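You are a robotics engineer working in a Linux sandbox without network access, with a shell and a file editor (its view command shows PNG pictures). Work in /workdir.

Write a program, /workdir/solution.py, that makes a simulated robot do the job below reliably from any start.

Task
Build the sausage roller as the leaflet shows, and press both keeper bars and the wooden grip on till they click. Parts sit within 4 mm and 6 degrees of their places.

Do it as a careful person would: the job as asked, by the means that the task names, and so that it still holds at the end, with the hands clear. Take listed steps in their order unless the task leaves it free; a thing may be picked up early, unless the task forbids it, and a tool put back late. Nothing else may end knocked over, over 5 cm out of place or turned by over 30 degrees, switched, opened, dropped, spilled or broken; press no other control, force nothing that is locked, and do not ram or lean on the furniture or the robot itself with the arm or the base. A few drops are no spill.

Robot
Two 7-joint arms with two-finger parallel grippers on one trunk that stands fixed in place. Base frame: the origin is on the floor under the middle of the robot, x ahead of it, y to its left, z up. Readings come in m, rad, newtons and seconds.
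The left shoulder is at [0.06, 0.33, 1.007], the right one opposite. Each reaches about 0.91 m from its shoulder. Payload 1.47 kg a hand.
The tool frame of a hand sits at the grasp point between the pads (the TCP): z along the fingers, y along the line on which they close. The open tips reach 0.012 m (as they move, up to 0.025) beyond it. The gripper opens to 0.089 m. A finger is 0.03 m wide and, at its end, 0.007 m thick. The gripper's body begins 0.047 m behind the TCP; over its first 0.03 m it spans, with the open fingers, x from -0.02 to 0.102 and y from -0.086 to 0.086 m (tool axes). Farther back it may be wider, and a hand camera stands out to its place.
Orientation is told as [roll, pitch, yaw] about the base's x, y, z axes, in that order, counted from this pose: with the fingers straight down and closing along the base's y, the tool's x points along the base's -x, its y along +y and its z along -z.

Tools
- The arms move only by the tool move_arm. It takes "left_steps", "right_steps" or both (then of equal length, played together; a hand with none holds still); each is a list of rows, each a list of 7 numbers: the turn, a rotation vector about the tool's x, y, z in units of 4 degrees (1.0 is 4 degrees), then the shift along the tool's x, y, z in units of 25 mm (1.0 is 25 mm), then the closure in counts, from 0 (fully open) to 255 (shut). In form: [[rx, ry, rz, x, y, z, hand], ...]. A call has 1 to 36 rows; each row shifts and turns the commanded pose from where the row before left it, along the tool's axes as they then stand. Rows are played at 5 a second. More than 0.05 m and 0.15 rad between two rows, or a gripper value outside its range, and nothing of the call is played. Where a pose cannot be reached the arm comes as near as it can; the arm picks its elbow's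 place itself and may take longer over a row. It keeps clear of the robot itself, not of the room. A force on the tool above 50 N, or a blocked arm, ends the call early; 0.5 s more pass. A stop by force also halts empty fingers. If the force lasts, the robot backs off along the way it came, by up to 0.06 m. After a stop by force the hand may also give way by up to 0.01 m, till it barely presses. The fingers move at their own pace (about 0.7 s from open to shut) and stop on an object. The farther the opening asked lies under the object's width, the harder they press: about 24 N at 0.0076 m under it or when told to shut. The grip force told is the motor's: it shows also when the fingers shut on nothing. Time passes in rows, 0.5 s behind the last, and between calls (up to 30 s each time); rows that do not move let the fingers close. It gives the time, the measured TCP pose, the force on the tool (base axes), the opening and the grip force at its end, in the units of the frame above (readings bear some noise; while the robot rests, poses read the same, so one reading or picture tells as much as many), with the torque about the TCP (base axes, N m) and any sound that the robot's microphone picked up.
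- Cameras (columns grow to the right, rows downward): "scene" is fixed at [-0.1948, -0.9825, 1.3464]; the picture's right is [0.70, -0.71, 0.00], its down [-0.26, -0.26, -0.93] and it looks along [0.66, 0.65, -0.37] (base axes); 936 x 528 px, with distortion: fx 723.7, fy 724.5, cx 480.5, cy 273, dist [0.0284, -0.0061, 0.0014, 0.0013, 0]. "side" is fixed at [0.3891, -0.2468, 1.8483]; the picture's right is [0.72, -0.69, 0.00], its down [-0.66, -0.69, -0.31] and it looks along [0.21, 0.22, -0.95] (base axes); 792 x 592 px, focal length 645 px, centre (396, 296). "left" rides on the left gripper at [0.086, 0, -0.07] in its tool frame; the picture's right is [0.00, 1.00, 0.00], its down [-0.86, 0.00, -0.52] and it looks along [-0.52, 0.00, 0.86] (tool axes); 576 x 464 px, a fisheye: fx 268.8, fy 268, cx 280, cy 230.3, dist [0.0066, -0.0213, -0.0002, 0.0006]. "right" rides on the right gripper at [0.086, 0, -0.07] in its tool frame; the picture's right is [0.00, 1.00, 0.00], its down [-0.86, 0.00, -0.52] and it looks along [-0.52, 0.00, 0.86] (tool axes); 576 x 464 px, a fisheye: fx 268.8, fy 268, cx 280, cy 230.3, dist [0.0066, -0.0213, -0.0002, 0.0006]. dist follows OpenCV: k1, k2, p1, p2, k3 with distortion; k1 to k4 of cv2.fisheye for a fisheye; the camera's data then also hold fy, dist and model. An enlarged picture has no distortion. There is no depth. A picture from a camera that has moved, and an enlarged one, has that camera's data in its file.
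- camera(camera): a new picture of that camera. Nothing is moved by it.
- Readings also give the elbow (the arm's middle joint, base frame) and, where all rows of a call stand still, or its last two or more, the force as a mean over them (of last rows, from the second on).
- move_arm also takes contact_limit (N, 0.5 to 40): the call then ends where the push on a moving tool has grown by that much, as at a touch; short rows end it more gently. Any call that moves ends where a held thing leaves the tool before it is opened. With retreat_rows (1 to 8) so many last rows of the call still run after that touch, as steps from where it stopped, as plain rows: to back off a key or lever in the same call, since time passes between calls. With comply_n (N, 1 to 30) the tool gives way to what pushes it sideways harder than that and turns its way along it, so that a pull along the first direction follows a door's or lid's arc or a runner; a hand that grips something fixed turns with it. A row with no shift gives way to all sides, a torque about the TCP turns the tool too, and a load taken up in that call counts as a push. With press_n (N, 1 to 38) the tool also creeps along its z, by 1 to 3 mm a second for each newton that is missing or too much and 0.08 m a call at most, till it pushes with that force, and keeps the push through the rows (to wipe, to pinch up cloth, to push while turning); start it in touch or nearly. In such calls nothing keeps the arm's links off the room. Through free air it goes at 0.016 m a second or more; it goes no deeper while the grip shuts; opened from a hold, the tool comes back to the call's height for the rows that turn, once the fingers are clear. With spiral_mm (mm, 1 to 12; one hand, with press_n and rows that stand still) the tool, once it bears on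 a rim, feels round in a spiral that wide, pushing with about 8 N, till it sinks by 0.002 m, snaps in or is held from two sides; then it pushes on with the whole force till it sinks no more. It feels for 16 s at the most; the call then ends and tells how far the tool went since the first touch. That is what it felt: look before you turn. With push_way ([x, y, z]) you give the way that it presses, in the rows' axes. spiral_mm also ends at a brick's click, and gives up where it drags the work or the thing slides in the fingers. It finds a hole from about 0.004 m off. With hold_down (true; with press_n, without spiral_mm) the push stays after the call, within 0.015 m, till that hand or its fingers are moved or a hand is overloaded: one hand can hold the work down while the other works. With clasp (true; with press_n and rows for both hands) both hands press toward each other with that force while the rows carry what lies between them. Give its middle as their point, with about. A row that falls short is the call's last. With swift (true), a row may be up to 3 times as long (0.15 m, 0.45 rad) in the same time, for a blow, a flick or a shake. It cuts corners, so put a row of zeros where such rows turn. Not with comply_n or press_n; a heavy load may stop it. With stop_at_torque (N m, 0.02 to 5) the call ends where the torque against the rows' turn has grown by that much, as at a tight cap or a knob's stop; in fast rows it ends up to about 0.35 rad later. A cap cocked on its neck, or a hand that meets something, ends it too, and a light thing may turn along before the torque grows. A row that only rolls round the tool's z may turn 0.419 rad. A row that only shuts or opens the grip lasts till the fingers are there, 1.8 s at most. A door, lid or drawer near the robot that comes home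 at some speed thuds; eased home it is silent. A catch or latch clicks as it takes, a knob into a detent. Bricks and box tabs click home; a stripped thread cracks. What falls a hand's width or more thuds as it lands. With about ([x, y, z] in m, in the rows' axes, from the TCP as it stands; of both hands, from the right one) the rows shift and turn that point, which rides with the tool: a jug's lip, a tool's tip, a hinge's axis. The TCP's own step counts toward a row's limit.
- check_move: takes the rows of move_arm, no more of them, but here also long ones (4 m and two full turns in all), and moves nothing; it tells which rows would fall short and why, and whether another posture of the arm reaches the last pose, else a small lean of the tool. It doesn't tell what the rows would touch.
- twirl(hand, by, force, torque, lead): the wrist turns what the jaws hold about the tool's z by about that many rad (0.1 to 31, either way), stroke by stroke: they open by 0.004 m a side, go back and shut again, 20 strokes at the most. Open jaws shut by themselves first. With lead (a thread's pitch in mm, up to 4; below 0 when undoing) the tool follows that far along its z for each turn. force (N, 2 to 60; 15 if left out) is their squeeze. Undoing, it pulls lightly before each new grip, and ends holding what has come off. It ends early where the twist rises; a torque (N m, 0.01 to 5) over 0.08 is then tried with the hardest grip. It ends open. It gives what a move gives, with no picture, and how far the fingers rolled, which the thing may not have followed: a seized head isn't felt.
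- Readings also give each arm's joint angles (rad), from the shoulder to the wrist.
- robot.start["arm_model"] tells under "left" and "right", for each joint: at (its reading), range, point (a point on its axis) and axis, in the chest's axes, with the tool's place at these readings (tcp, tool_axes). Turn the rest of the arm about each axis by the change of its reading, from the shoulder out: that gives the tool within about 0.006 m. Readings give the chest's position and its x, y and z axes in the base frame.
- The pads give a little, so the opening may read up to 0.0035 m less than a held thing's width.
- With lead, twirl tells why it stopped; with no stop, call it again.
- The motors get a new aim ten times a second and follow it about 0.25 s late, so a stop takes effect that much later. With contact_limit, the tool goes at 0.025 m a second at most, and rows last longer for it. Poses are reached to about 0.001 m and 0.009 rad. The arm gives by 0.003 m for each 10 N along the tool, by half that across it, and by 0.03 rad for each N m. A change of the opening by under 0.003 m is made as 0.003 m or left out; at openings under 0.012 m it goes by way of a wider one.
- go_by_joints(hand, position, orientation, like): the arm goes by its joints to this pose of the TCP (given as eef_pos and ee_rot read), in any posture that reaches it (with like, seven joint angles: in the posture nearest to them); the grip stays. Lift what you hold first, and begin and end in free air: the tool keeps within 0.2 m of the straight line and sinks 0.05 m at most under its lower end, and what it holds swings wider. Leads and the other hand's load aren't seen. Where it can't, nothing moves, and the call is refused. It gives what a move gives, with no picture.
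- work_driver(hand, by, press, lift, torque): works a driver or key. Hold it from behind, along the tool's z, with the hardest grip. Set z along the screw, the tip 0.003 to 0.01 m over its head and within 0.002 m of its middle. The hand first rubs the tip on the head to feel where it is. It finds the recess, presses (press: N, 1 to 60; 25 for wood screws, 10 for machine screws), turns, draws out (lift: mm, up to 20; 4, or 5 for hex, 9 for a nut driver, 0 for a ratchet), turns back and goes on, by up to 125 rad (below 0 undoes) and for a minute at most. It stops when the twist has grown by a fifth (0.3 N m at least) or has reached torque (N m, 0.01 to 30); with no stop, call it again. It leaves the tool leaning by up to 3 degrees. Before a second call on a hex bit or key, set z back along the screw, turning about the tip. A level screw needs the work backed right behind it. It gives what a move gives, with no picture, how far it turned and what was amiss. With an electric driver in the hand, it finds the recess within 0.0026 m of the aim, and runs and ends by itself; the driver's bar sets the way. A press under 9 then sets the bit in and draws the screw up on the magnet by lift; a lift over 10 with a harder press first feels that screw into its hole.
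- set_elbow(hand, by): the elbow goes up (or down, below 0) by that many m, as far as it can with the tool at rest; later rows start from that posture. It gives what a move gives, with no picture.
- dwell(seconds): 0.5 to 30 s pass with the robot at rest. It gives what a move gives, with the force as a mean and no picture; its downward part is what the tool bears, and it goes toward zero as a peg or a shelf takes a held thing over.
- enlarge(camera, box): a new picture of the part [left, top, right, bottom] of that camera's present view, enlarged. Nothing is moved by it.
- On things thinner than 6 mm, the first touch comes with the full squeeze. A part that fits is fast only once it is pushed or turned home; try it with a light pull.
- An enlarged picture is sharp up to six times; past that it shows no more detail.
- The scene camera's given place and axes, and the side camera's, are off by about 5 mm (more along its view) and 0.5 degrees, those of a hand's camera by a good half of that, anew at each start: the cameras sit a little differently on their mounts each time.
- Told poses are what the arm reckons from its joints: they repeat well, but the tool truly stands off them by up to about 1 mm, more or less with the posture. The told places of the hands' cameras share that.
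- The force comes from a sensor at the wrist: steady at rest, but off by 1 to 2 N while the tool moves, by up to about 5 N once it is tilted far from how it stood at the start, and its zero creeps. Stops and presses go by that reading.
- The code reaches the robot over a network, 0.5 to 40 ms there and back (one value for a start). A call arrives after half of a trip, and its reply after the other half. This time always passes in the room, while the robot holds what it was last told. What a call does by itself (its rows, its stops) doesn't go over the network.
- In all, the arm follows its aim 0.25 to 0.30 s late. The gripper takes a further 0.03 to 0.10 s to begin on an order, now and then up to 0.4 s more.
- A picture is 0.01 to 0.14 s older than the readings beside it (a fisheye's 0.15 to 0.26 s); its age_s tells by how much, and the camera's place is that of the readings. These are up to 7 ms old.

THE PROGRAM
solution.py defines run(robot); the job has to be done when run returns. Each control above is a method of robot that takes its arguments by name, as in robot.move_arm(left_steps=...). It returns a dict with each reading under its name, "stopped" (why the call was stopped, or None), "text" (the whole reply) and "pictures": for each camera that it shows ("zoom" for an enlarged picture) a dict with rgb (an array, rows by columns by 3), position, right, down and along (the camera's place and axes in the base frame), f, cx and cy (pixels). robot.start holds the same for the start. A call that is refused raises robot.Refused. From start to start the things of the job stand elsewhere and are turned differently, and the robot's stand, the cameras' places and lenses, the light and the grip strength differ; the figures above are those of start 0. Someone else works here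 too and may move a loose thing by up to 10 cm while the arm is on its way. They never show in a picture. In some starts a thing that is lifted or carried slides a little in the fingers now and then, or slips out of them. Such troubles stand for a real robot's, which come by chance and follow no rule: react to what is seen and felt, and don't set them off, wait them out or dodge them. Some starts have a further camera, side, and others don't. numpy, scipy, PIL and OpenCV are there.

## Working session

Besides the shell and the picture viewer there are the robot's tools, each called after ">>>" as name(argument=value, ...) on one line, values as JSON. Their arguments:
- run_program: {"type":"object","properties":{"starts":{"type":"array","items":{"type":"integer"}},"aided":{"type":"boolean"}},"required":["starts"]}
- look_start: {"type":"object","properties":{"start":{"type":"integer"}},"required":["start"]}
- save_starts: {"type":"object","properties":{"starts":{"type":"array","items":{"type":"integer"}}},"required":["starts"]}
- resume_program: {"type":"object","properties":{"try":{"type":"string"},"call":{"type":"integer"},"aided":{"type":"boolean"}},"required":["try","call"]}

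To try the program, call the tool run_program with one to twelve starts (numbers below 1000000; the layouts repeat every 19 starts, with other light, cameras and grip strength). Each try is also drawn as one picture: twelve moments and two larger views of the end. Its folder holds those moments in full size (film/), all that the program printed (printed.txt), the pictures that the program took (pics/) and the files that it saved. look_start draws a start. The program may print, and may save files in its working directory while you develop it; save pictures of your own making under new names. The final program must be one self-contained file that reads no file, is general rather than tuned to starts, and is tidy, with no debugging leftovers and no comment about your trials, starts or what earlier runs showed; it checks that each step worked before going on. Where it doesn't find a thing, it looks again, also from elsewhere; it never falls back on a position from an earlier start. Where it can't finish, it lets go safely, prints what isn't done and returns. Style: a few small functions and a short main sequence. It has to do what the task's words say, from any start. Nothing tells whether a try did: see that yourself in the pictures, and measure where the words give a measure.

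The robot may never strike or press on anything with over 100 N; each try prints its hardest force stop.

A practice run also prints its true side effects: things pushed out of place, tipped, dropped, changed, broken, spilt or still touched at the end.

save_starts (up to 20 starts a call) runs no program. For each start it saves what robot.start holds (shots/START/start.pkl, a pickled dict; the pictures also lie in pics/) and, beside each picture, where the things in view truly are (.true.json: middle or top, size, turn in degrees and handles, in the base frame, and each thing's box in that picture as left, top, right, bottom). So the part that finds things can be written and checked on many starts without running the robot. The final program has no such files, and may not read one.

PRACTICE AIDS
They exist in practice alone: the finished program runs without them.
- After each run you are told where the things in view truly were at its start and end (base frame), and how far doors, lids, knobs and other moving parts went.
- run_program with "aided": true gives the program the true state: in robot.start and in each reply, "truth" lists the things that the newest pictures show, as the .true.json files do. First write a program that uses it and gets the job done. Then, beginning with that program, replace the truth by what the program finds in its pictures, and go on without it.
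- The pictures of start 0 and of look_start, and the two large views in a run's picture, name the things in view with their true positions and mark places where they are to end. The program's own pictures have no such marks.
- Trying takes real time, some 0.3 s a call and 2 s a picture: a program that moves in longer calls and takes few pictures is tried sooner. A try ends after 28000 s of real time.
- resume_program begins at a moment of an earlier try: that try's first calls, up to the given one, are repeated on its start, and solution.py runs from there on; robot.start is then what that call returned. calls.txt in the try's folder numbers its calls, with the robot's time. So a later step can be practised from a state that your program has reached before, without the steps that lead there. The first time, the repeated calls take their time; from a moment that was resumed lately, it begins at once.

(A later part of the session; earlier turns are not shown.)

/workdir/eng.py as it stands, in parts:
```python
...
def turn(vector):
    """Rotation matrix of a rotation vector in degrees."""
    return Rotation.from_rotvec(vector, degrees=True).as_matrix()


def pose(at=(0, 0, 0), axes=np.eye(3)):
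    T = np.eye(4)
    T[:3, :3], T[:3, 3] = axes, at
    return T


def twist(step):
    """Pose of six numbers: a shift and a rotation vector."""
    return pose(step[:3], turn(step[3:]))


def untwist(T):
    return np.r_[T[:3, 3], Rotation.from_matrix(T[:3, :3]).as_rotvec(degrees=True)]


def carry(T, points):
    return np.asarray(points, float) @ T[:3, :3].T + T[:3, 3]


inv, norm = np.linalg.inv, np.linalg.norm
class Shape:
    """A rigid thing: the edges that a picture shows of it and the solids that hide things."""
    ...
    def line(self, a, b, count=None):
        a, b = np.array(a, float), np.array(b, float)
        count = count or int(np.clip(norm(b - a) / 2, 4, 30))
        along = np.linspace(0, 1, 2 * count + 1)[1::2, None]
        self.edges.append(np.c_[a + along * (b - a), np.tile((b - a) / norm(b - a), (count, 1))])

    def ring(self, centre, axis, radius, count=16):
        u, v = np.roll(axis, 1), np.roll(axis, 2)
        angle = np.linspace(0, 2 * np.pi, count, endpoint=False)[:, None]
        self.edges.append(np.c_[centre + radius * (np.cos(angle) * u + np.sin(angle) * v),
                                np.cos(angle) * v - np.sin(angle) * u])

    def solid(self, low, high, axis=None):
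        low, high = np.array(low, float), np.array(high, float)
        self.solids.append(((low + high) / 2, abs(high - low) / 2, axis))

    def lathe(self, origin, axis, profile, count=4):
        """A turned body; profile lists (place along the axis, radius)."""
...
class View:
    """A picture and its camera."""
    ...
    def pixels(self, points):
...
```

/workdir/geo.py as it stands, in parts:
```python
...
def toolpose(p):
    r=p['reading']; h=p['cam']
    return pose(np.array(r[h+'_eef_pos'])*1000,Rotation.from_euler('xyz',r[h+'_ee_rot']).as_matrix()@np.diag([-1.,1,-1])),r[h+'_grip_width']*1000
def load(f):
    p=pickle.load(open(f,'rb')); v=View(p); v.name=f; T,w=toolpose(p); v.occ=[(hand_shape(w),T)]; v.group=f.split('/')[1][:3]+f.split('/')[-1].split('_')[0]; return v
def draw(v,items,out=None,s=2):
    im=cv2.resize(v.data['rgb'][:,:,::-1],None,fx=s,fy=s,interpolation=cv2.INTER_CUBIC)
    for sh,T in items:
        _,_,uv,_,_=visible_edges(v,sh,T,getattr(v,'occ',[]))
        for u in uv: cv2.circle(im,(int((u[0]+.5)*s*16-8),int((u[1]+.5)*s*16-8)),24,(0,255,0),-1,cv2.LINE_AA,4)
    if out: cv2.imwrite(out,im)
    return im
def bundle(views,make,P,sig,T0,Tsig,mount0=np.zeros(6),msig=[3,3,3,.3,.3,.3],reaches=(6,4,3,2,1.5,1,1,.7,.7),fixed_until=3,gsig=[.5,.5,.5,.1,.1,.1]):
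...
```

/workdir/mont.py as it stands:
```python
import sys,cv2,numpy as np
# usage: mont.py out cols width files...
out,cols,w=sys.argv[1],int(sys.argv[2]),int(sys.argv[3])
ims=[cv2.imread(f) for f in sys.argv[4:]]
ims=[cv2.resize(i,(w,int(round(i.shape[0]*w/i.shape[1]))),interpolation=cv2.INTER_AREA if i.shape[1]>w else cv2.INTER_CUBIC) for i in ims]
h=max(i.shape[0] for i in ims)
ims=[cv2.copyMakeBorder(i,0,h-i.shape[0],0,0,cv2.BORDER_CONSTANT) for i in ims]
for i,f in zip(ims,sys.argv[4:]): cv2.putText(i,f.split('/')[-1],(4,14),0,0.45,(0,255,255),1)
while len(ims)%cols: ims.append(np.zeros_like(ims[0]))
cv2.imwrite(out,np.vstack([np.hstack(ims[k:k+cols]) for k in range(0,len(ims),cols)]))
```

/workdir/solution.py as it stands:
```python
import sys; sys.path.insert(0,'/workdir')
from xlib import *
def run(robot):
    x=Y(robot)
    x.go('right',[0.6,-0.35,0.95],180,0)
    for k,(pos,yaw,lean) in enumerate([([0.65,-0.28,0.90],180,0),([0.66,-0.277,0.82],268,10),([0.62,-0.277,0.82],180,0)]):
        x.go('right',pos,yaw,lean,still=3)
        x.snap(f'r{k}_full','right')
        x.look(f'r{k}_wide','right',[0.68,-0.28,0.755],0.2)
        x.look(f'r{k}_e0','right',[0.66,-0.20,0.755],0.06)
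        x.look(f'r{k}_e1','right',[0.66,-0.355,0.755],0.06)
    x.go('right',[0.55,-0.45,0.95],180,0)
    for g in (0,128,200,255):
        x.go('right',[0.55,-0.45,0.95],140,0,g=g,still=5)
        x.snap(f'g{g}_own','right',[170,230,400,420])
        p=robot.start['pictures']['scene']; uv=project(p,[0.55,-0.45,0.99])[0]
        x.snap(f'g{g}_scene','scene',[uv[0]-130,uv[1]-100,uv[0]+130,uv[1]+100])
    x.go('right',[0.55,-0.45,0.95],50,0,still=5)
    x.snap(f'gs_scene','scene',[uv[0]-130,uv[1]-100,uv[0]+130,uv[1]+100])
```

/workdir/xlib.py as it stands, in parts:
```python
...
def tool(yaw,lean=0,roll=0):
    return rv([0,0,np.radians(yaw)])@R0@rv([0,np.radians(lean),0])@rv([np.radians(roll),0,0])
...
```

View /workdir/tmp/a.png

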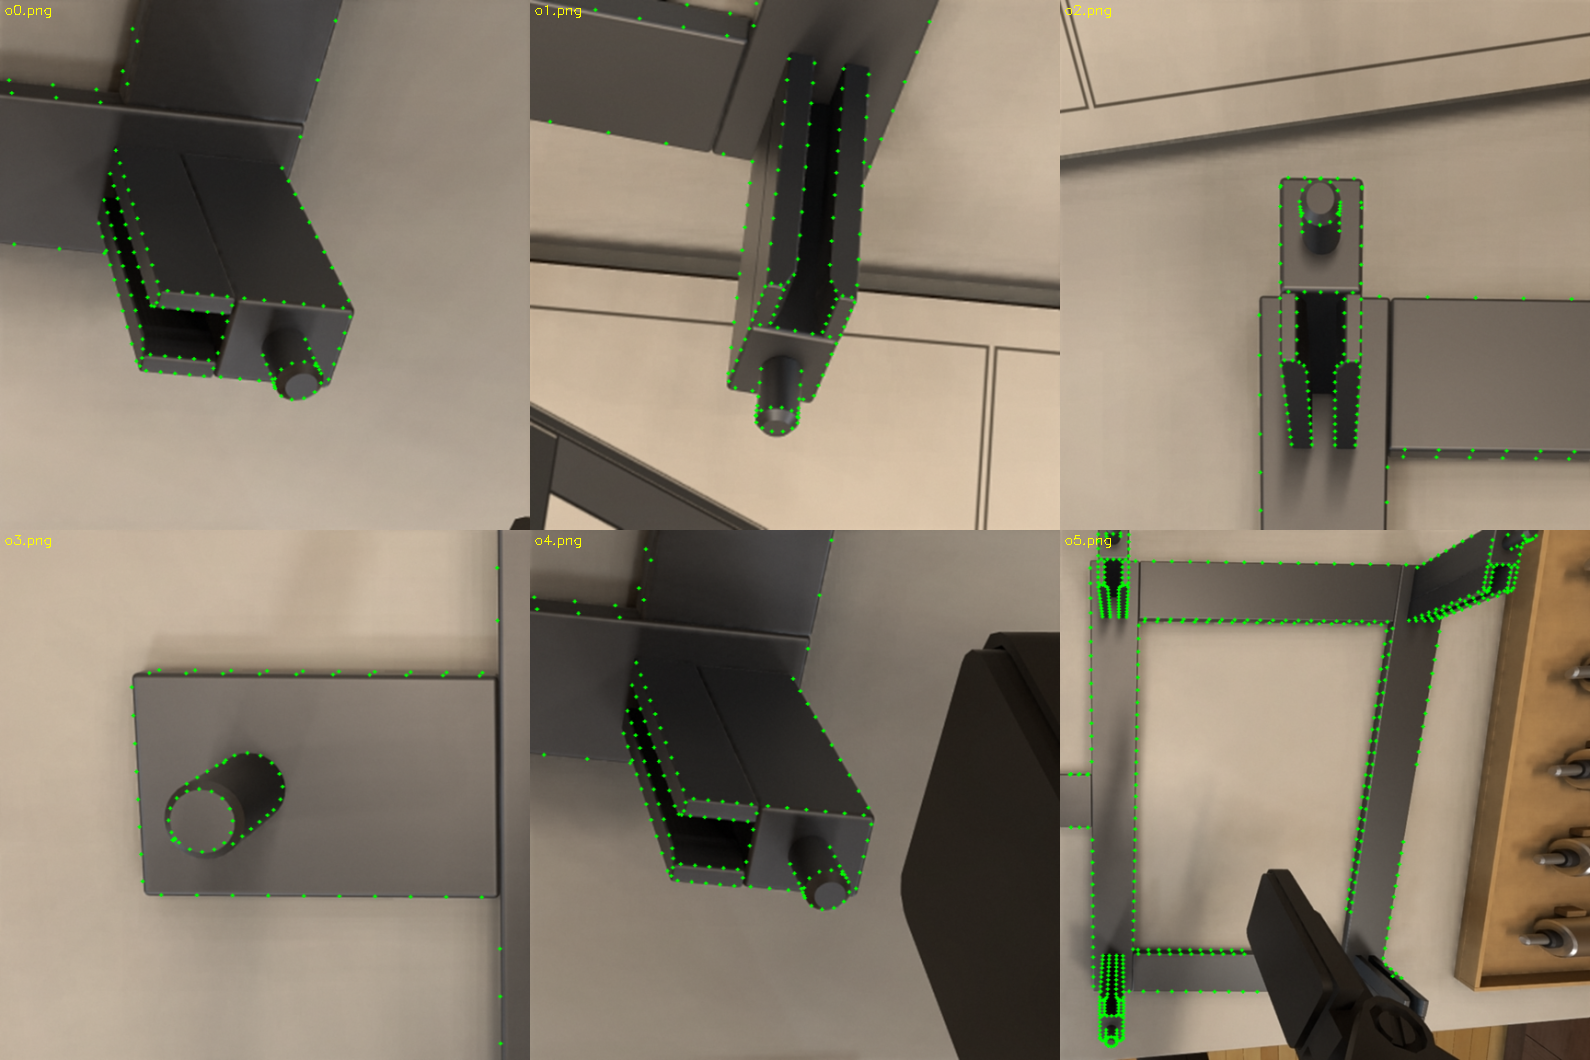

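```bash
cd /workdir
cat > g_parts.py <<'E'
from geo import *
M=np.array([-0.06,-0.55,0.94,0.,0.36,-0.03]); ms=[.2,.2,.2,.03,.03,.03]
def rail(p):
    s=Shape(); globals().update(p)
    s.solid([-L,-h,-20],[L,h,20-nd])
    xs=[-L]+[c*pitch+k*nm for c in range(-2,3) for k in(-1,1)]+[L]
    for a,b in zip(xs[::2],xs[1::2]):
        s.solid([a,-h,0],[b,h,top])
        for k in(-1,1): s.line([a,k*h,top],[b,k*h,top],8)
        for e in(a,b): s.line([e,-h,top],[e,h,top],4)
    for c in range(-2,3):
        for k in(-1,1):
            s.line([c*pitch+k*nw,-h,nc],[c*pitch+k*nw,h,nc],3)
            for j in(-1,1):
                s.line([c*pitch+k*nm,j*h,top],[c*pitch+k*nw,j*h,nc],3); s.line([c*pitch+k*nw,j*h,nc],[c*pitch+k*nw,j*h,20-nd],4)
            s.line([c*pitch-nw,k*h,20-nd],[c*pitch+nw,k*h,20-nd],3)
    for k in(-1,1):
        s.line([-L,k*h,-20],[L,k*h,-20],20)
        for j in(-1,1): s.line([j*L,k*h,-20],[j*L,k*h,top],8)
    return s
def bar(p):
    s=Shape(); globals().update(p); s.solid([-L,-h,-7],[L,h,top])
    for k in(-1,1):
        for z in(-7,top): s.line([-L,k*h,z],[L,k*h,z],40); s.line([k*L,-h,z],[k*L,h,z],6)
        s.ring([k*hx,0,top],Z,hr,20)
    return s
def roller(p):
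    s=Shape(); globals().update(p)
    s.lathe(np.zeros(3),X,[(-bl,11),(bl,11)],40)
    for k in(-1,1):
        s.lathe(np.zeros(3),k*X,[(bl,cr),(cl,cr2)],3); s.lathe(np.zeros(3),k*X,[(cl,pr),(L,pr)],5)
        s.ring(k*bl*X,X,11,24); s.ring(k*cl*X,X,cr2,16); s.ring(k*L*X,X,pr,12); s.ring(k*bl*X,X,cr,12)
    return s
def grip(p):
    s=Shape(); globals().update(p)
    s.lathe(np.zeros(3),Z,[(z0,r0),(-20,r1),(-9,r2),(2,r3),(13,r4),(20,r5),(z6,r6),(z7,r7)],6)
    s.ring(z0*Z,Z,r0,24);s.ring(z7*Z,Z,r7,12)
    return s
V=[load(f) for f in sorted(glob.glob('runs/006*/t[0-3]_*.pkl'))]
rs=(5,4,3,3,2,2,1.5,1.5,1,1,1,.7,.7)
sh,T,_=bundle(V,rail,dict(L=109.5,h=2,top=20,pitch=36,nm=6,nw=3.3,nc=17,nd=10),{},pose([704,344,764],turn([0,0,4])),[3,3,.01,1,.01,1],M,ms,rs)
f=lambda n:[v for v in V if n in v.name][0]
draw(f('t0_rail.'),[(sh,T)],'tmp/o0.png',1);draw(f('t1_railend'),[(sh,T)],'tmp/o1.png',1)
sh,T,_=bundle(V,bar,dict(L=126,h=7,top=7,hx=118,hr=3.6),{},pose([710,254,751],turn([0,0,4])),[3,3,.01,.01,.01,1],M,ms,rs)
draw(f('t2_bar'),[(sh,T)],'tmp/o2.png',1)
V=[load(f) for f in sorted(glob.glob('runs/006*/t[4-6]_grip.pkl'))]
sh,T,_=bundle(V,grip,dict(z0=-33,r0=12,r1=12,r2=12,r3=13,r4=14.3,r5=14.5,z6=28,r6=13,z7=33,r7=6),{},pose([605,206,757.5],turn([0,0,-57])@turn([0,87,0])),[3,3,1,3,3,.01],M,ms,rs)
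draw(f('t5_grip'),[(sh,T)],'tmp/o3.png',1)
V=[load(f) for f in sorted(glob.glob('runs/007*/r*.pkl'))]
sh,T,_=bundle(V,roller,dict(bl=72,cl=78,cr=5.5,cr2=5,pr=2.6,L=91),{},pose([659,-277,755],turn([0,0,-92])),[1,1,.01,.01,.01,1],np.zeros(6),[3,3,3,.3,.3,.3],rs)
draw(f('r1_e0'),[(sh,T)],'tmp/o4.png',1);draw(f('r2_e0'),[(sh,T)],'tmp/o5.png',1)
E
python3 g_parts.py | grep -v '^ \[\|^groups' && python3 mont.py tmp/a.png 3 530 tmp/o[0-5].png
```

```text
median res mm 0.16871810975242557 2597
{'L': (109.03, 0.22), 'h': (1.99, 0.02), 'top': (19.39, 0.17), 'pitch': (36.35, 0.08), 'nm': (6.0, 0.06), 'nw': (3.39, 0.03), 'nc': (17.76, 0.21), 'nd': (12.54, 0.19)}
pose [704.68 344.16 764.    -0.09  -0.     3.63] mount [-0.14 -0.39  0.93 -0.01  0.36 -0.03]
median res mm 0.16069982918479475 1038
{'L': (126.1, 0.3), 'h': (6.96, 0.03), 'top': (6.25, 0.12), 'hx': (118.19, 0.28), 'hr': (3.39, 0.05)}
pose [710.58 254.   751.     0.    -0.     3.63] mount [-0.04 -0.53  0.98  0.    0.35 -0.03]
median res mm 0.08001170012479022 304
{'z0': (-32.39, 0.68), 'r0': (11.98, 0.12), 'r1': (12.07, 0.11), 'r2': (11.92, 0.11), 'r3': (12.87, 0.14), 'r4': (14.07, 0.13), 'r5': (14.27, 0.12), 'z6': (29.03, 0.65), 'r6': (13.22, 0.16), 'z7': (32.87, 0.67), 'r7': (5.69, 0.42)}
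pose [605.13 206.08 757.43  45.56  78.   -47.82] mount [-0.08 -0.55  0.94 -0.    0.36 -0.03]
median res mm 0.20158158967721757 1138
{'bl': (72.8, 0.2), 'cl': (78.39, 0.21), 'cr': (5.5, 0.24), 'cr2': (5.23, 0.09), 'pr': (2.71, 0.05), 'L': (90.83, 0.24)}
pose [ 659.47 -276.56  755.     -0.     -0.    -92.23] mount [ 0.04  3.19 -6.13  0.29 -0.03  0.02]
```

View /workdir/tmp/a.png

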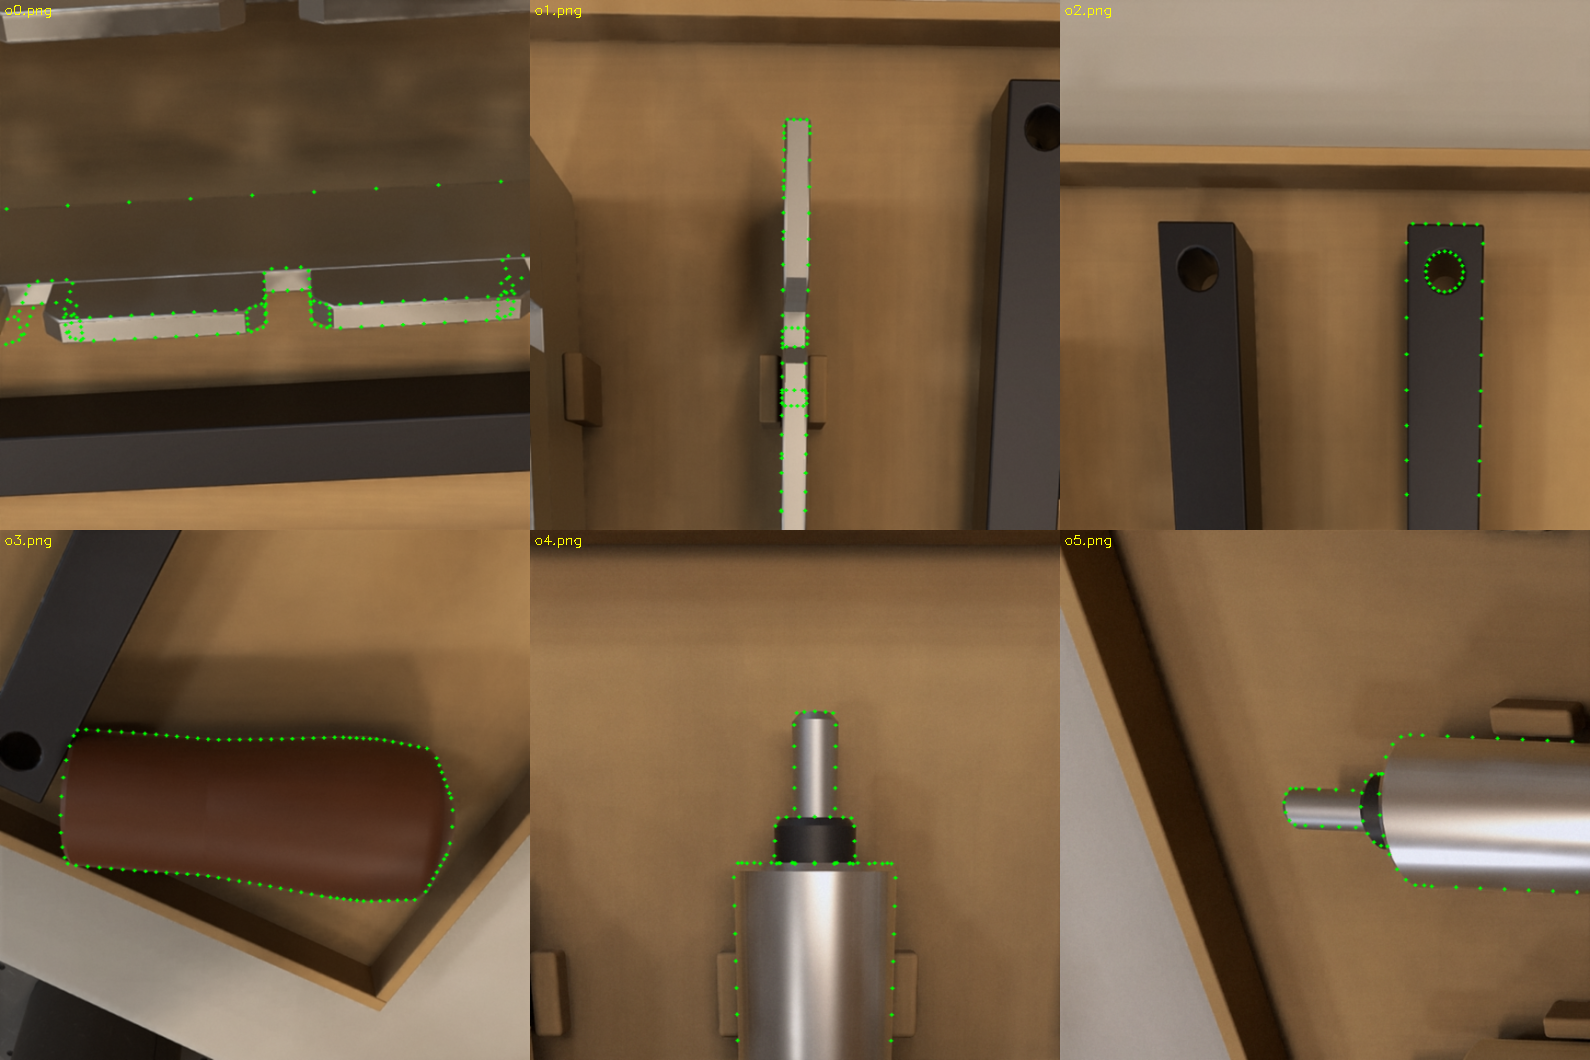

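```bash
cd /workdir; sed -i 's/pitch=36,nm=6,nw=3.3,nc=17,nd=10/pitch=40,nm=6,nw=3.4,nc=17.5,nd=12/; s/bl=72,cl=78,cr=5.5,cr2=5,pr=2.6/bl=73,cl=79,cr=6,cr2=5,pr=3/; s/\[3,3,.01,1,.01,1\]/[3,3,.5,1,.01,1]/' g_parts.py; python3 g_parts.py | grep -v '^ \[\|^groups'; python3 - <<'E'
from geo import *
# gripper outlines: orthographic-ish views resampled in the tool frame
out=[]
for f,plane in [('g0_scene','xz'),('g255_scene','xz'),('gs_scene','yz')]:
    v=load(f'runs/007_start5/{f}.pkl') if 0 else None
    p=pickle.load(open(f'runs/007_start5/{f}.pkl','rb')); v=View(p); p['cam']='right'; T,w=toolpose(p)
    a,b=np.meshgrid(np.arange(-110,110,.5),np.arange(-140,40,.5))
    P=np.stack([a,0*a,b],-1) if plane=='xz' else np.stack([0*a,a,b],-1)
    uv=v.pixels(carry(T,P)).astype(np.float32); im=cv2.remap(p['rgb'][:,:,::-1],uv[...,0],uv[...,1],cv2.INTER_LINEAR)
    im=(255*(im/255.)**.55).astype(np.uint8)
    for k in range(-100,101,20): cv2.line(im,((k+110)*2,0),((k+110)*2,360),(0,255,0) if k==0 else (0,140,0),1)
    for k in range(-140,41,20): cv2.line(im,(0,(k+140)*2),(440,(k+140)*2),(0,255,0) if k==0 else (0,140,0),1)
    out.append(im)
top=np.hstack(out); out=[]
for g in (0,128,255):
    p=pickle.load(open(f'runs/007_start5/g{g}_own.pkl','rb')); v=View(p,twist(np.array([0.04,3.19,-6.13,0.29,-0.03,0.02]))); T,w=toolpose(p)
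    a,b=np.meshgrid(np.arange(-55,55,.25),np.arange(-55,35,.25)); P=np.stack([0*a+15,a,b],-1)
    uv=v.pixels(carry(T,P)).astype(np.float32); im=cv2.remap(p['rgb'][:,:,::-1],uv[...,0],uv[...,1],cv2.INTER_LINEAR)
    im=(255*(im/255.)**.55).astype(np.uint8)
    for k in range(-50,51,10): cv2.line(im,((k+55)*4,0),((k+55)*4,360),(0,255,0) if k==0 else (0,140,0),1)
    for k in range(-50,31,10): cv2.line(im,(0,(k+55)*4),(440,(k+55)*4),(0,255,0) if k==0 else (0,140,0),1)
    out.append(im)
cv2.imwrite('tmp/a.png',np.vstack([top,np.hstack(out)]))
E
```

```text
median res mm 0.14395785580078765 3285
{'L': (109.27, 0.29), 'h': (1.97, 0.02), 'top': (19.53, 0.2), 'pitch': (40.06, 0.11), 'nm': (6.42, 0.03), 'nw': (3.56, 0.03), 'nc': (16.45, 0.21), 'nd': (12.32, 0.2)}
pose [704.62 344.04 763.8   -0.02  -0.     3.64] mount [-0.08 -0.48  0.95 -0.01  0.36 -0.03]
median res mm 0.16069982918479475 1038
{'L': (126.1, 0.3), 'h': (6.96, 0.03), 'top': (6.25, 0.12), 'hx': (118.19, 0.28), 'hr': (3.39, 0.05)}
pose [710.58 254.   751.     0.    -0.     3.63] mount [-0.04 -0.53  0.98  0.    0.35 -0.03]
median res mm 0.08001170012479022 304
{'z0': (-32.39, 0.68), 'r0': (11.98, 0.12), 'r1': (12.07, 0.11), 'r2': (11.92, 0.11), 'r3': (12.87, 0.14), 'r4': (14.07, 0.13), 'r5': (14.27, 0.12), 'z6': (29.03, 0.65), 'r6': (13.22, 0.16), 'z7': (32.87, 0.67), 'r7': (5.69, 0.42)}
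pose [605.13 206.08 757.43  45.56  78.   -47.82] mount [-0.08 -0.55  0.94 -0.    0.36 -0.03]
median res mm 0.2023785015938055 1114
{'bl': (72.8, 0.2), 'cl': (78.41, 0.21), 'cr': (5.52, 0.22), 'cr2': (5.24, 0.09), 'pr': (2.81, 0.05), 'L': (90.77, 0.24)}
pose [ 659.48 -276.56  755.     -0.     -0.    -92.24] mount [ 0.16  3.3  -6.09  0.34 -0.06 -0.  ]
```

View /workdir/tmp/a.png

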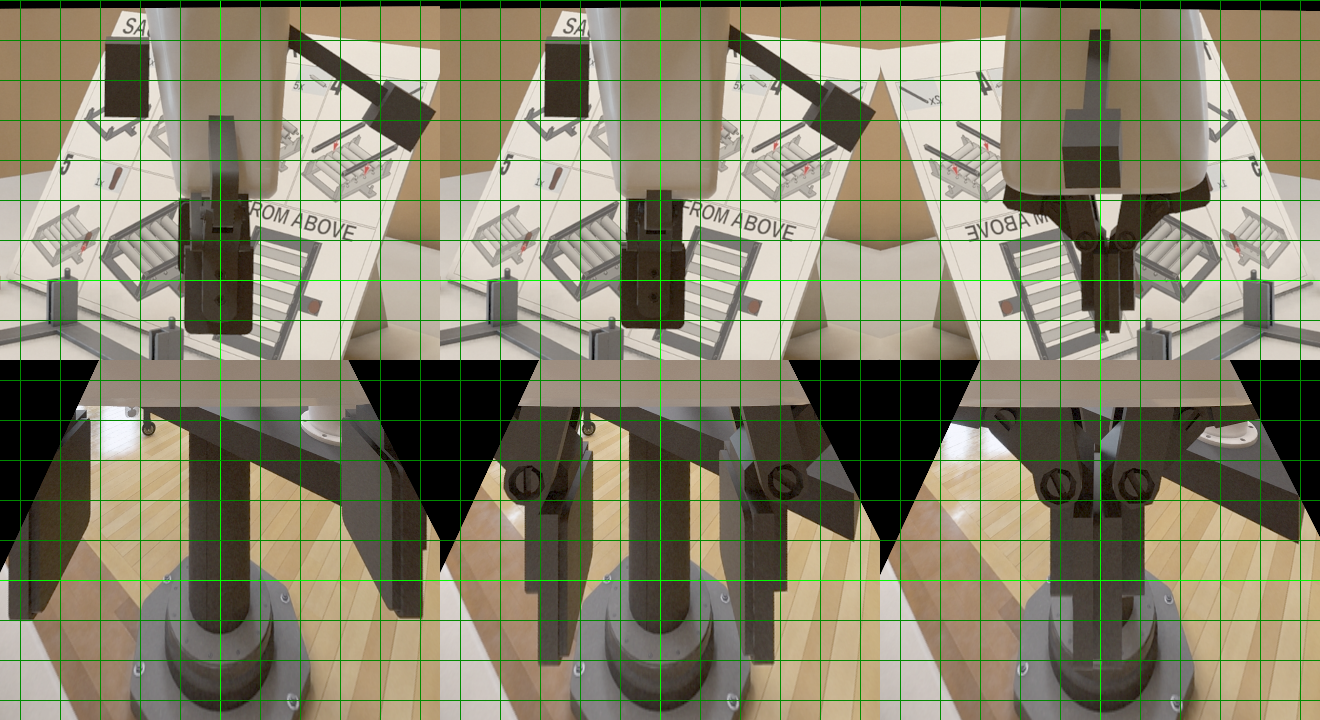

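```bash
cd /workdir
cat > tmp/reach.py <<'E'
import sys; sys.path.insert(0,'/workdir')
from eng import *
import json,glob
R0=np.diag([-1.,1,-1]); SH={'left':np.array([60,330,1007.]),'right':np.array([60,-330,1007.])}
def stretch(h,p,R):
    z=R[:,2]; d=SH[h]-(p-246.8*z); a=d@z; return np.hypot(a,norm(d-a*z)-76)
for s in range(19):
    t=[t for t in json.load(open(f'shots/{s}/pics/000_side.true.json'))['things'] if 'frame' in t['name']][0]
    Rf=turn([0,0,t['yaw']]); o=np.array(t['centre'])*1000-25.5*Rf[:,0]; o[2]=740
    out=[]
    def need(h,c,yaw,rolls=(0,),off=(0,)):
        best=None
        for th in range(0,50,5):
          for ph in rolls:
            for u in off:
              for fl in(0,180):
                R=turn([0,0,yaw+fl])@turn([ph,0,0])@turn([0,th,0])@R0
                p=c-15*R[:,2]+u*turn([0,0,yaw+fl])[:,0]
                if stretch(h,p,R)<640 and(best is None or th+1.5*abs(ph)+abs(u)<best[0]): best=(th+1.5*abs(ph)+abs(u),th,ph,u)
        return best and best[1:]
    print(s,t['yaw'],'rails',[need('left',o+Rf@[k*82,0,36],t['yaw']+90,off=(0,15,30,45)) for k in(-1,1)],'R',[need('right',o+Rf@[k*82,0,36],t['yaw']+90,off=(0,15,30)) for k in(-1,1)],'rollers',[need('right',o+Rf@[0,k*80,35],t['yaw'],range(-30,31,5)) for k in(-1,1)],'peg r %.0f'%norm((o+130*Rf[:,0]-SH['left'])[:2]))
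E
python3 tmp/reach.py
cat > arm.py <<'E'
DOWN = np.diag([-1.0, 1.0, -1.0])
SIDES = {"left": 1, "right": -1}
LONGEST = 640


def pointing(roll, pitch, yaw):
    """Tool axes of an orientation as the robot tells it, in degrees."""
    return Rotation.from_euler("xyz", [roll, pitch, yaw], degrees=True).as_matrix() @ DOWN


def angles_of(T):
    return Rotation.from_matrix(T[:3, :3] @ DOWN).as_euler("xyz", degrees=True)


def wrap(angle):
    return (angle + 180) % 360 - 180


def bearing(vector):
    return np.degrees(np.arctan2(vector[1], vector[0]))


def raised(T, height):
    return pose(height * Z) @ T


CAMERA = pose([86, 0, -70], np.array([[0, 1, 0], [-0.8559, 0, -0.5171], [-0.5171, 0, 0.8559]]).T)


class Arm:
    def __init__(self, robot, side):
        self.robot, self.side = robot, side
        model = robot.start["arm_model"][side]
        self.shoulder = 1000 * (np.array(robot.start["chest position"]) + model["point"][0])
        self.twist_sign = np.sign(model["axis"][6][2])
        self.closure, self.mount = 0, np.eye(4)
        self.note(robot.start)

    def note(self, reply):
        read = lambda name: np.array(reply[f"{self.side}_{name}"])
        self.T = pose(1000 * read("eef_pos"), pointing(*np.degrees(read("ee_rot"))))
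        self.width, self.force, self.torque = 1000 * read("grip_width"), read("force"), read("ft_torque")
        self.twist = self.twist_sign * np.degrees(read("joint angles")[6])
        self.reply = reply

    def stretch(self, T):
        """How far the wrist has to stand from the shoulder for this tool pose."""
        way = self.shoulder - carry(T, [0, 0, -247])
        along = way @ T[:3, 2]
        return np.hypot(along, norm(way - along * T[:3, 2]) - 76)

    def twist_for(self, T):
        """The last joint's angle for this tool pose; 0 has the camera on the far side."""
        return wrap(angles_of(T)[2] - bearing(T[:3, 3] - self.shoulder) - 180)

    def play(self, poses, rest=0, **options):
        """Run through the poses; gives the reason if the arm stopped early."""
        poses = [self.T, *poses]
        steps = [untwist(inv(a) @ b) for a, b in zip(poses, poses[1:])] + rest * [np.zeros(6)]
        rows = [[*(step[3:] / 4).tolist(), *(step[:3] / 25).tolist(), self.closure] for step in steps]
        for first in range(0, len(rows), 36):
            self.note(self.robot.move_arm(**{f"{self.side}_steps": rows[first:first + 36]}, **options))
            if self.reply["stopped"]:
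                return self.reply["stopped"]

    def move(self, *targets, step=35, **options):
        """Go through the targets in straight lines, drawn in where the arm is too short."""
        poses, here, twist = [], self.T, self.twist
        for target in targets:
            a, b = angles_of(here), angles_of(target)
            swing = bearing(target[:3, 3] - self.shoulder) - bearing(here[:3, 3] - self.shoulder)
            about = self.twist_for(target) - twist + swing
            change = np.r_[b[:2] - a[:2], about + wrap(b[2] - a[2] - about)]
            way = target[:3, 3] - here[:3, 3]
            count = int(max(norm(way) / step, abs(change).sum() / 7.5)) + 1
            for k in np.arange(1, count + 1) / count:
                T = pose(here[:3, 3] + k * way, pointing(*(a + k * change)))
                while k < 1 and self.stretch(T) > LONGEST + 3:
                    T[:2, 3] += 0.002 * (self.shoulder - T[:3, 3])[:2]
                poses.append(T)
            here, twist = target, self.twist_for(target)
        return self.play(poses, **options)

    def look(self, around=None, size=None):
        """A picture of the hand's camera: whole, or enlarged to size mm round a point."""
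        if around is None:
            return View(self.robot.camera(camera=self.side)["pictures"][self.side], self.mount)
        lens = View(self.robot.start["pictures"][self.side])
        lens.T = self.T @ CAMERA @ self.mount
        half = lens.data["f"] * np.arctan(size / 2 / norm(around - lens.T[:3, 3]))
        limit = np.array(lens.image.shape[1::-1])
        middle = np.clip(lens.pixels(around), half, limit - half)
        box = np.clip([middle - half, middle + half], 0, limit).ravel().tolist()
        return View(self.robot.enlarge(camera=self.side, box=box)["pictures"]["zoom"], self.mount)


def camera_over(spot, height, yaw, pitch):
    """The tool pose that puts the hand's camera at this height over a spot."""
    axes = pointing(0, pitch, yaw)
    return pose(np.r_[spot, height] - axes @ CAMERA[:3, 3], axes)
E
cat > x2.py <<'E'
import pickle
def run(robot):
    arms={s:Arm(robot,s) for s in SIDES}; out={}
    def snap(a,name,*args):
        v=a.look(*args); out[a.side+'_'+name]=dict(v.data,T=a.T,width=a.width)
    for s,k in SIDES.items():
        a=arms[s]; print(a.move(camera_over([620,k*400],1080,180,25),rest=3))
    for s,k in SIDES.items():
        a=arms[s]
        print(a.move(camera_over([620,k*320],1080,180,25),rest=3)); snap(a,'tray'); snap(a,'trayz',np.array([700,k*320,740.]),450)
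        print(a.move(camera_over([600,k*20],1060,180-k*30,25),rest=3)); snap(a,'mid'); snap(a,'midz',np.array([680,0,740.]),400)
        for i,yaw in enumerate((180+k*60,180-k*120)):
            T=pose([620,k*40,930],pointing(0,0,yaw)); print(a.move(T,rest=3),untwist(inv(T)@a.T).round(1),a.twist); snap(a,f'cal{i}')
        print(a.move(camera_over([620,k*400],1080,180,25)))
    pickle.dump(out,open('survey.pkl','wb'))
E
cat eng.py arm.py x2.py > solution.py
```

```text
0 -101.0 rails [(0, 0, 0), (0, 0, 0)] R [(20, 0, 0), (0, 0, 0)] rollers [(0, 0, 0), (15, 5, 0)] peg r 718
1 3.0 rails [(0, 0, 0), (5, 0, 0)] R [(0, 0, 0), (15, 0, 0)] rollers [(0, 0, 0), (0, 0, 0)] peg r 762
2 -93.0 rails [(0, 0, 0), (0, 0, 0)] R [(25, 0, 0), (0, 0, 0)] rollers [(0, 0, 0), (0, -25, 0)] peg r 732
3 4.0 rails [(0, 0, 0), (10, 0, 0)] R [(0, 0, 0), (15, 0, 0)] rollers [(0, 0, 0), (0, 0, 0)] peg r 775
4 -94.0 rails [(0, 0, 0), (10, 0, 0)] R [(5, 0, 0), (0, 0, 0)] rollers [(0, 0, 0), (0, -10, 0)] peg r 770
5 84.0 rails [(20, 0, 0), (0, 0, 0)] R [(0, 0, 0), (15, 0, 0)] rollers [(0, -20, 0), (0, 0, 0)] peg r 702
6 -88.0 rails [(0, 0, 0), (5, 0, 0)] R [(20, 0, 0), (0, 0, 0)] rollers [(0, 0, 0), (0, -25, 0)] peg r 744
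7 3.0 rails [(0, 0, 0), (0, 0, 0)] R [(0, 0, 0), (10, 0, 0)] rollers [(0, 0, 0), (0, 0, 0)] peg r 737
8 89.0 rails [(10, 0, 0), (0, 0, 0)] R [(0, 0, 0), (0, 0, 0)] rollers [(0, -5, 0), (0, 0, 0)] peg r 643
9 -87.0 rails [(0, 0, 0), (5, 0, 0)] R [(10, 0, 0), (0, 0, 0)] rollers [(0, 0, 0), (0, -15, 0)] peg r 761
10 172.0 rails [None, (0, 0, 0)] R [(45, 0, 0), (0, 0, 0)] rollers [(10, 0, 0), (0, 0, 0)] peg r 641
11 -93.0 rails [(0, 0, 0), (0, 0, 0)] R [(15, 0, 0), (0, 0, 0)] rollers [(0, 0, 0), (5, 10, 0)] peg r 701
12 -85.0 rails [(0, 0, 0), (25, 0, 0)] R [(10, 0, 0), (0, 0, 0)] rollers [(0, 0, 0), (5, 15, 0)] peg r 815
13 84.0 rails [(15, 0, 0), (0, 0, 0)] R [(0, 0, 0), (10, 0, 0)] rollers [(0, -15, 0), (0, 0, 0)] peg r 692
14 93.0 rails [(10, 0, 0), (0, 0, 0)] R [(0, 0, 0), (20, 0, 0)] rollers [(5, 25, 0), (0, 0, 0)] peg r 659
15 -89.0 rails [(0, 0, 0), (5, 0, 0)] R [(5, 0, 0), (0, 0, 0)] rollers [(0, 0, 0), (0, -10, 0)] peg r 753
16 -76.0 rails [(0, 0, 0), (30, 0, 0)] R [(0, 0, 0), (0, 0, 0)] rollers [(0, 0, 0), (0, -5, 0)] peg r 816
17 -94.0 rails [(0, 0, 0), (10, 0, 0)] R [(5, 0, 0), (0, 0, 0)] rollers [(0, 0, 0), (10, 5, 0)] peg r 771
18 -90.0 rails [(0, 0, 0), (5, 0, 0)] R [(20, 0, 0), (0, 0, 0)] rollers [(0, 0, 0), (0, -25, 0)] peg r 745
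```

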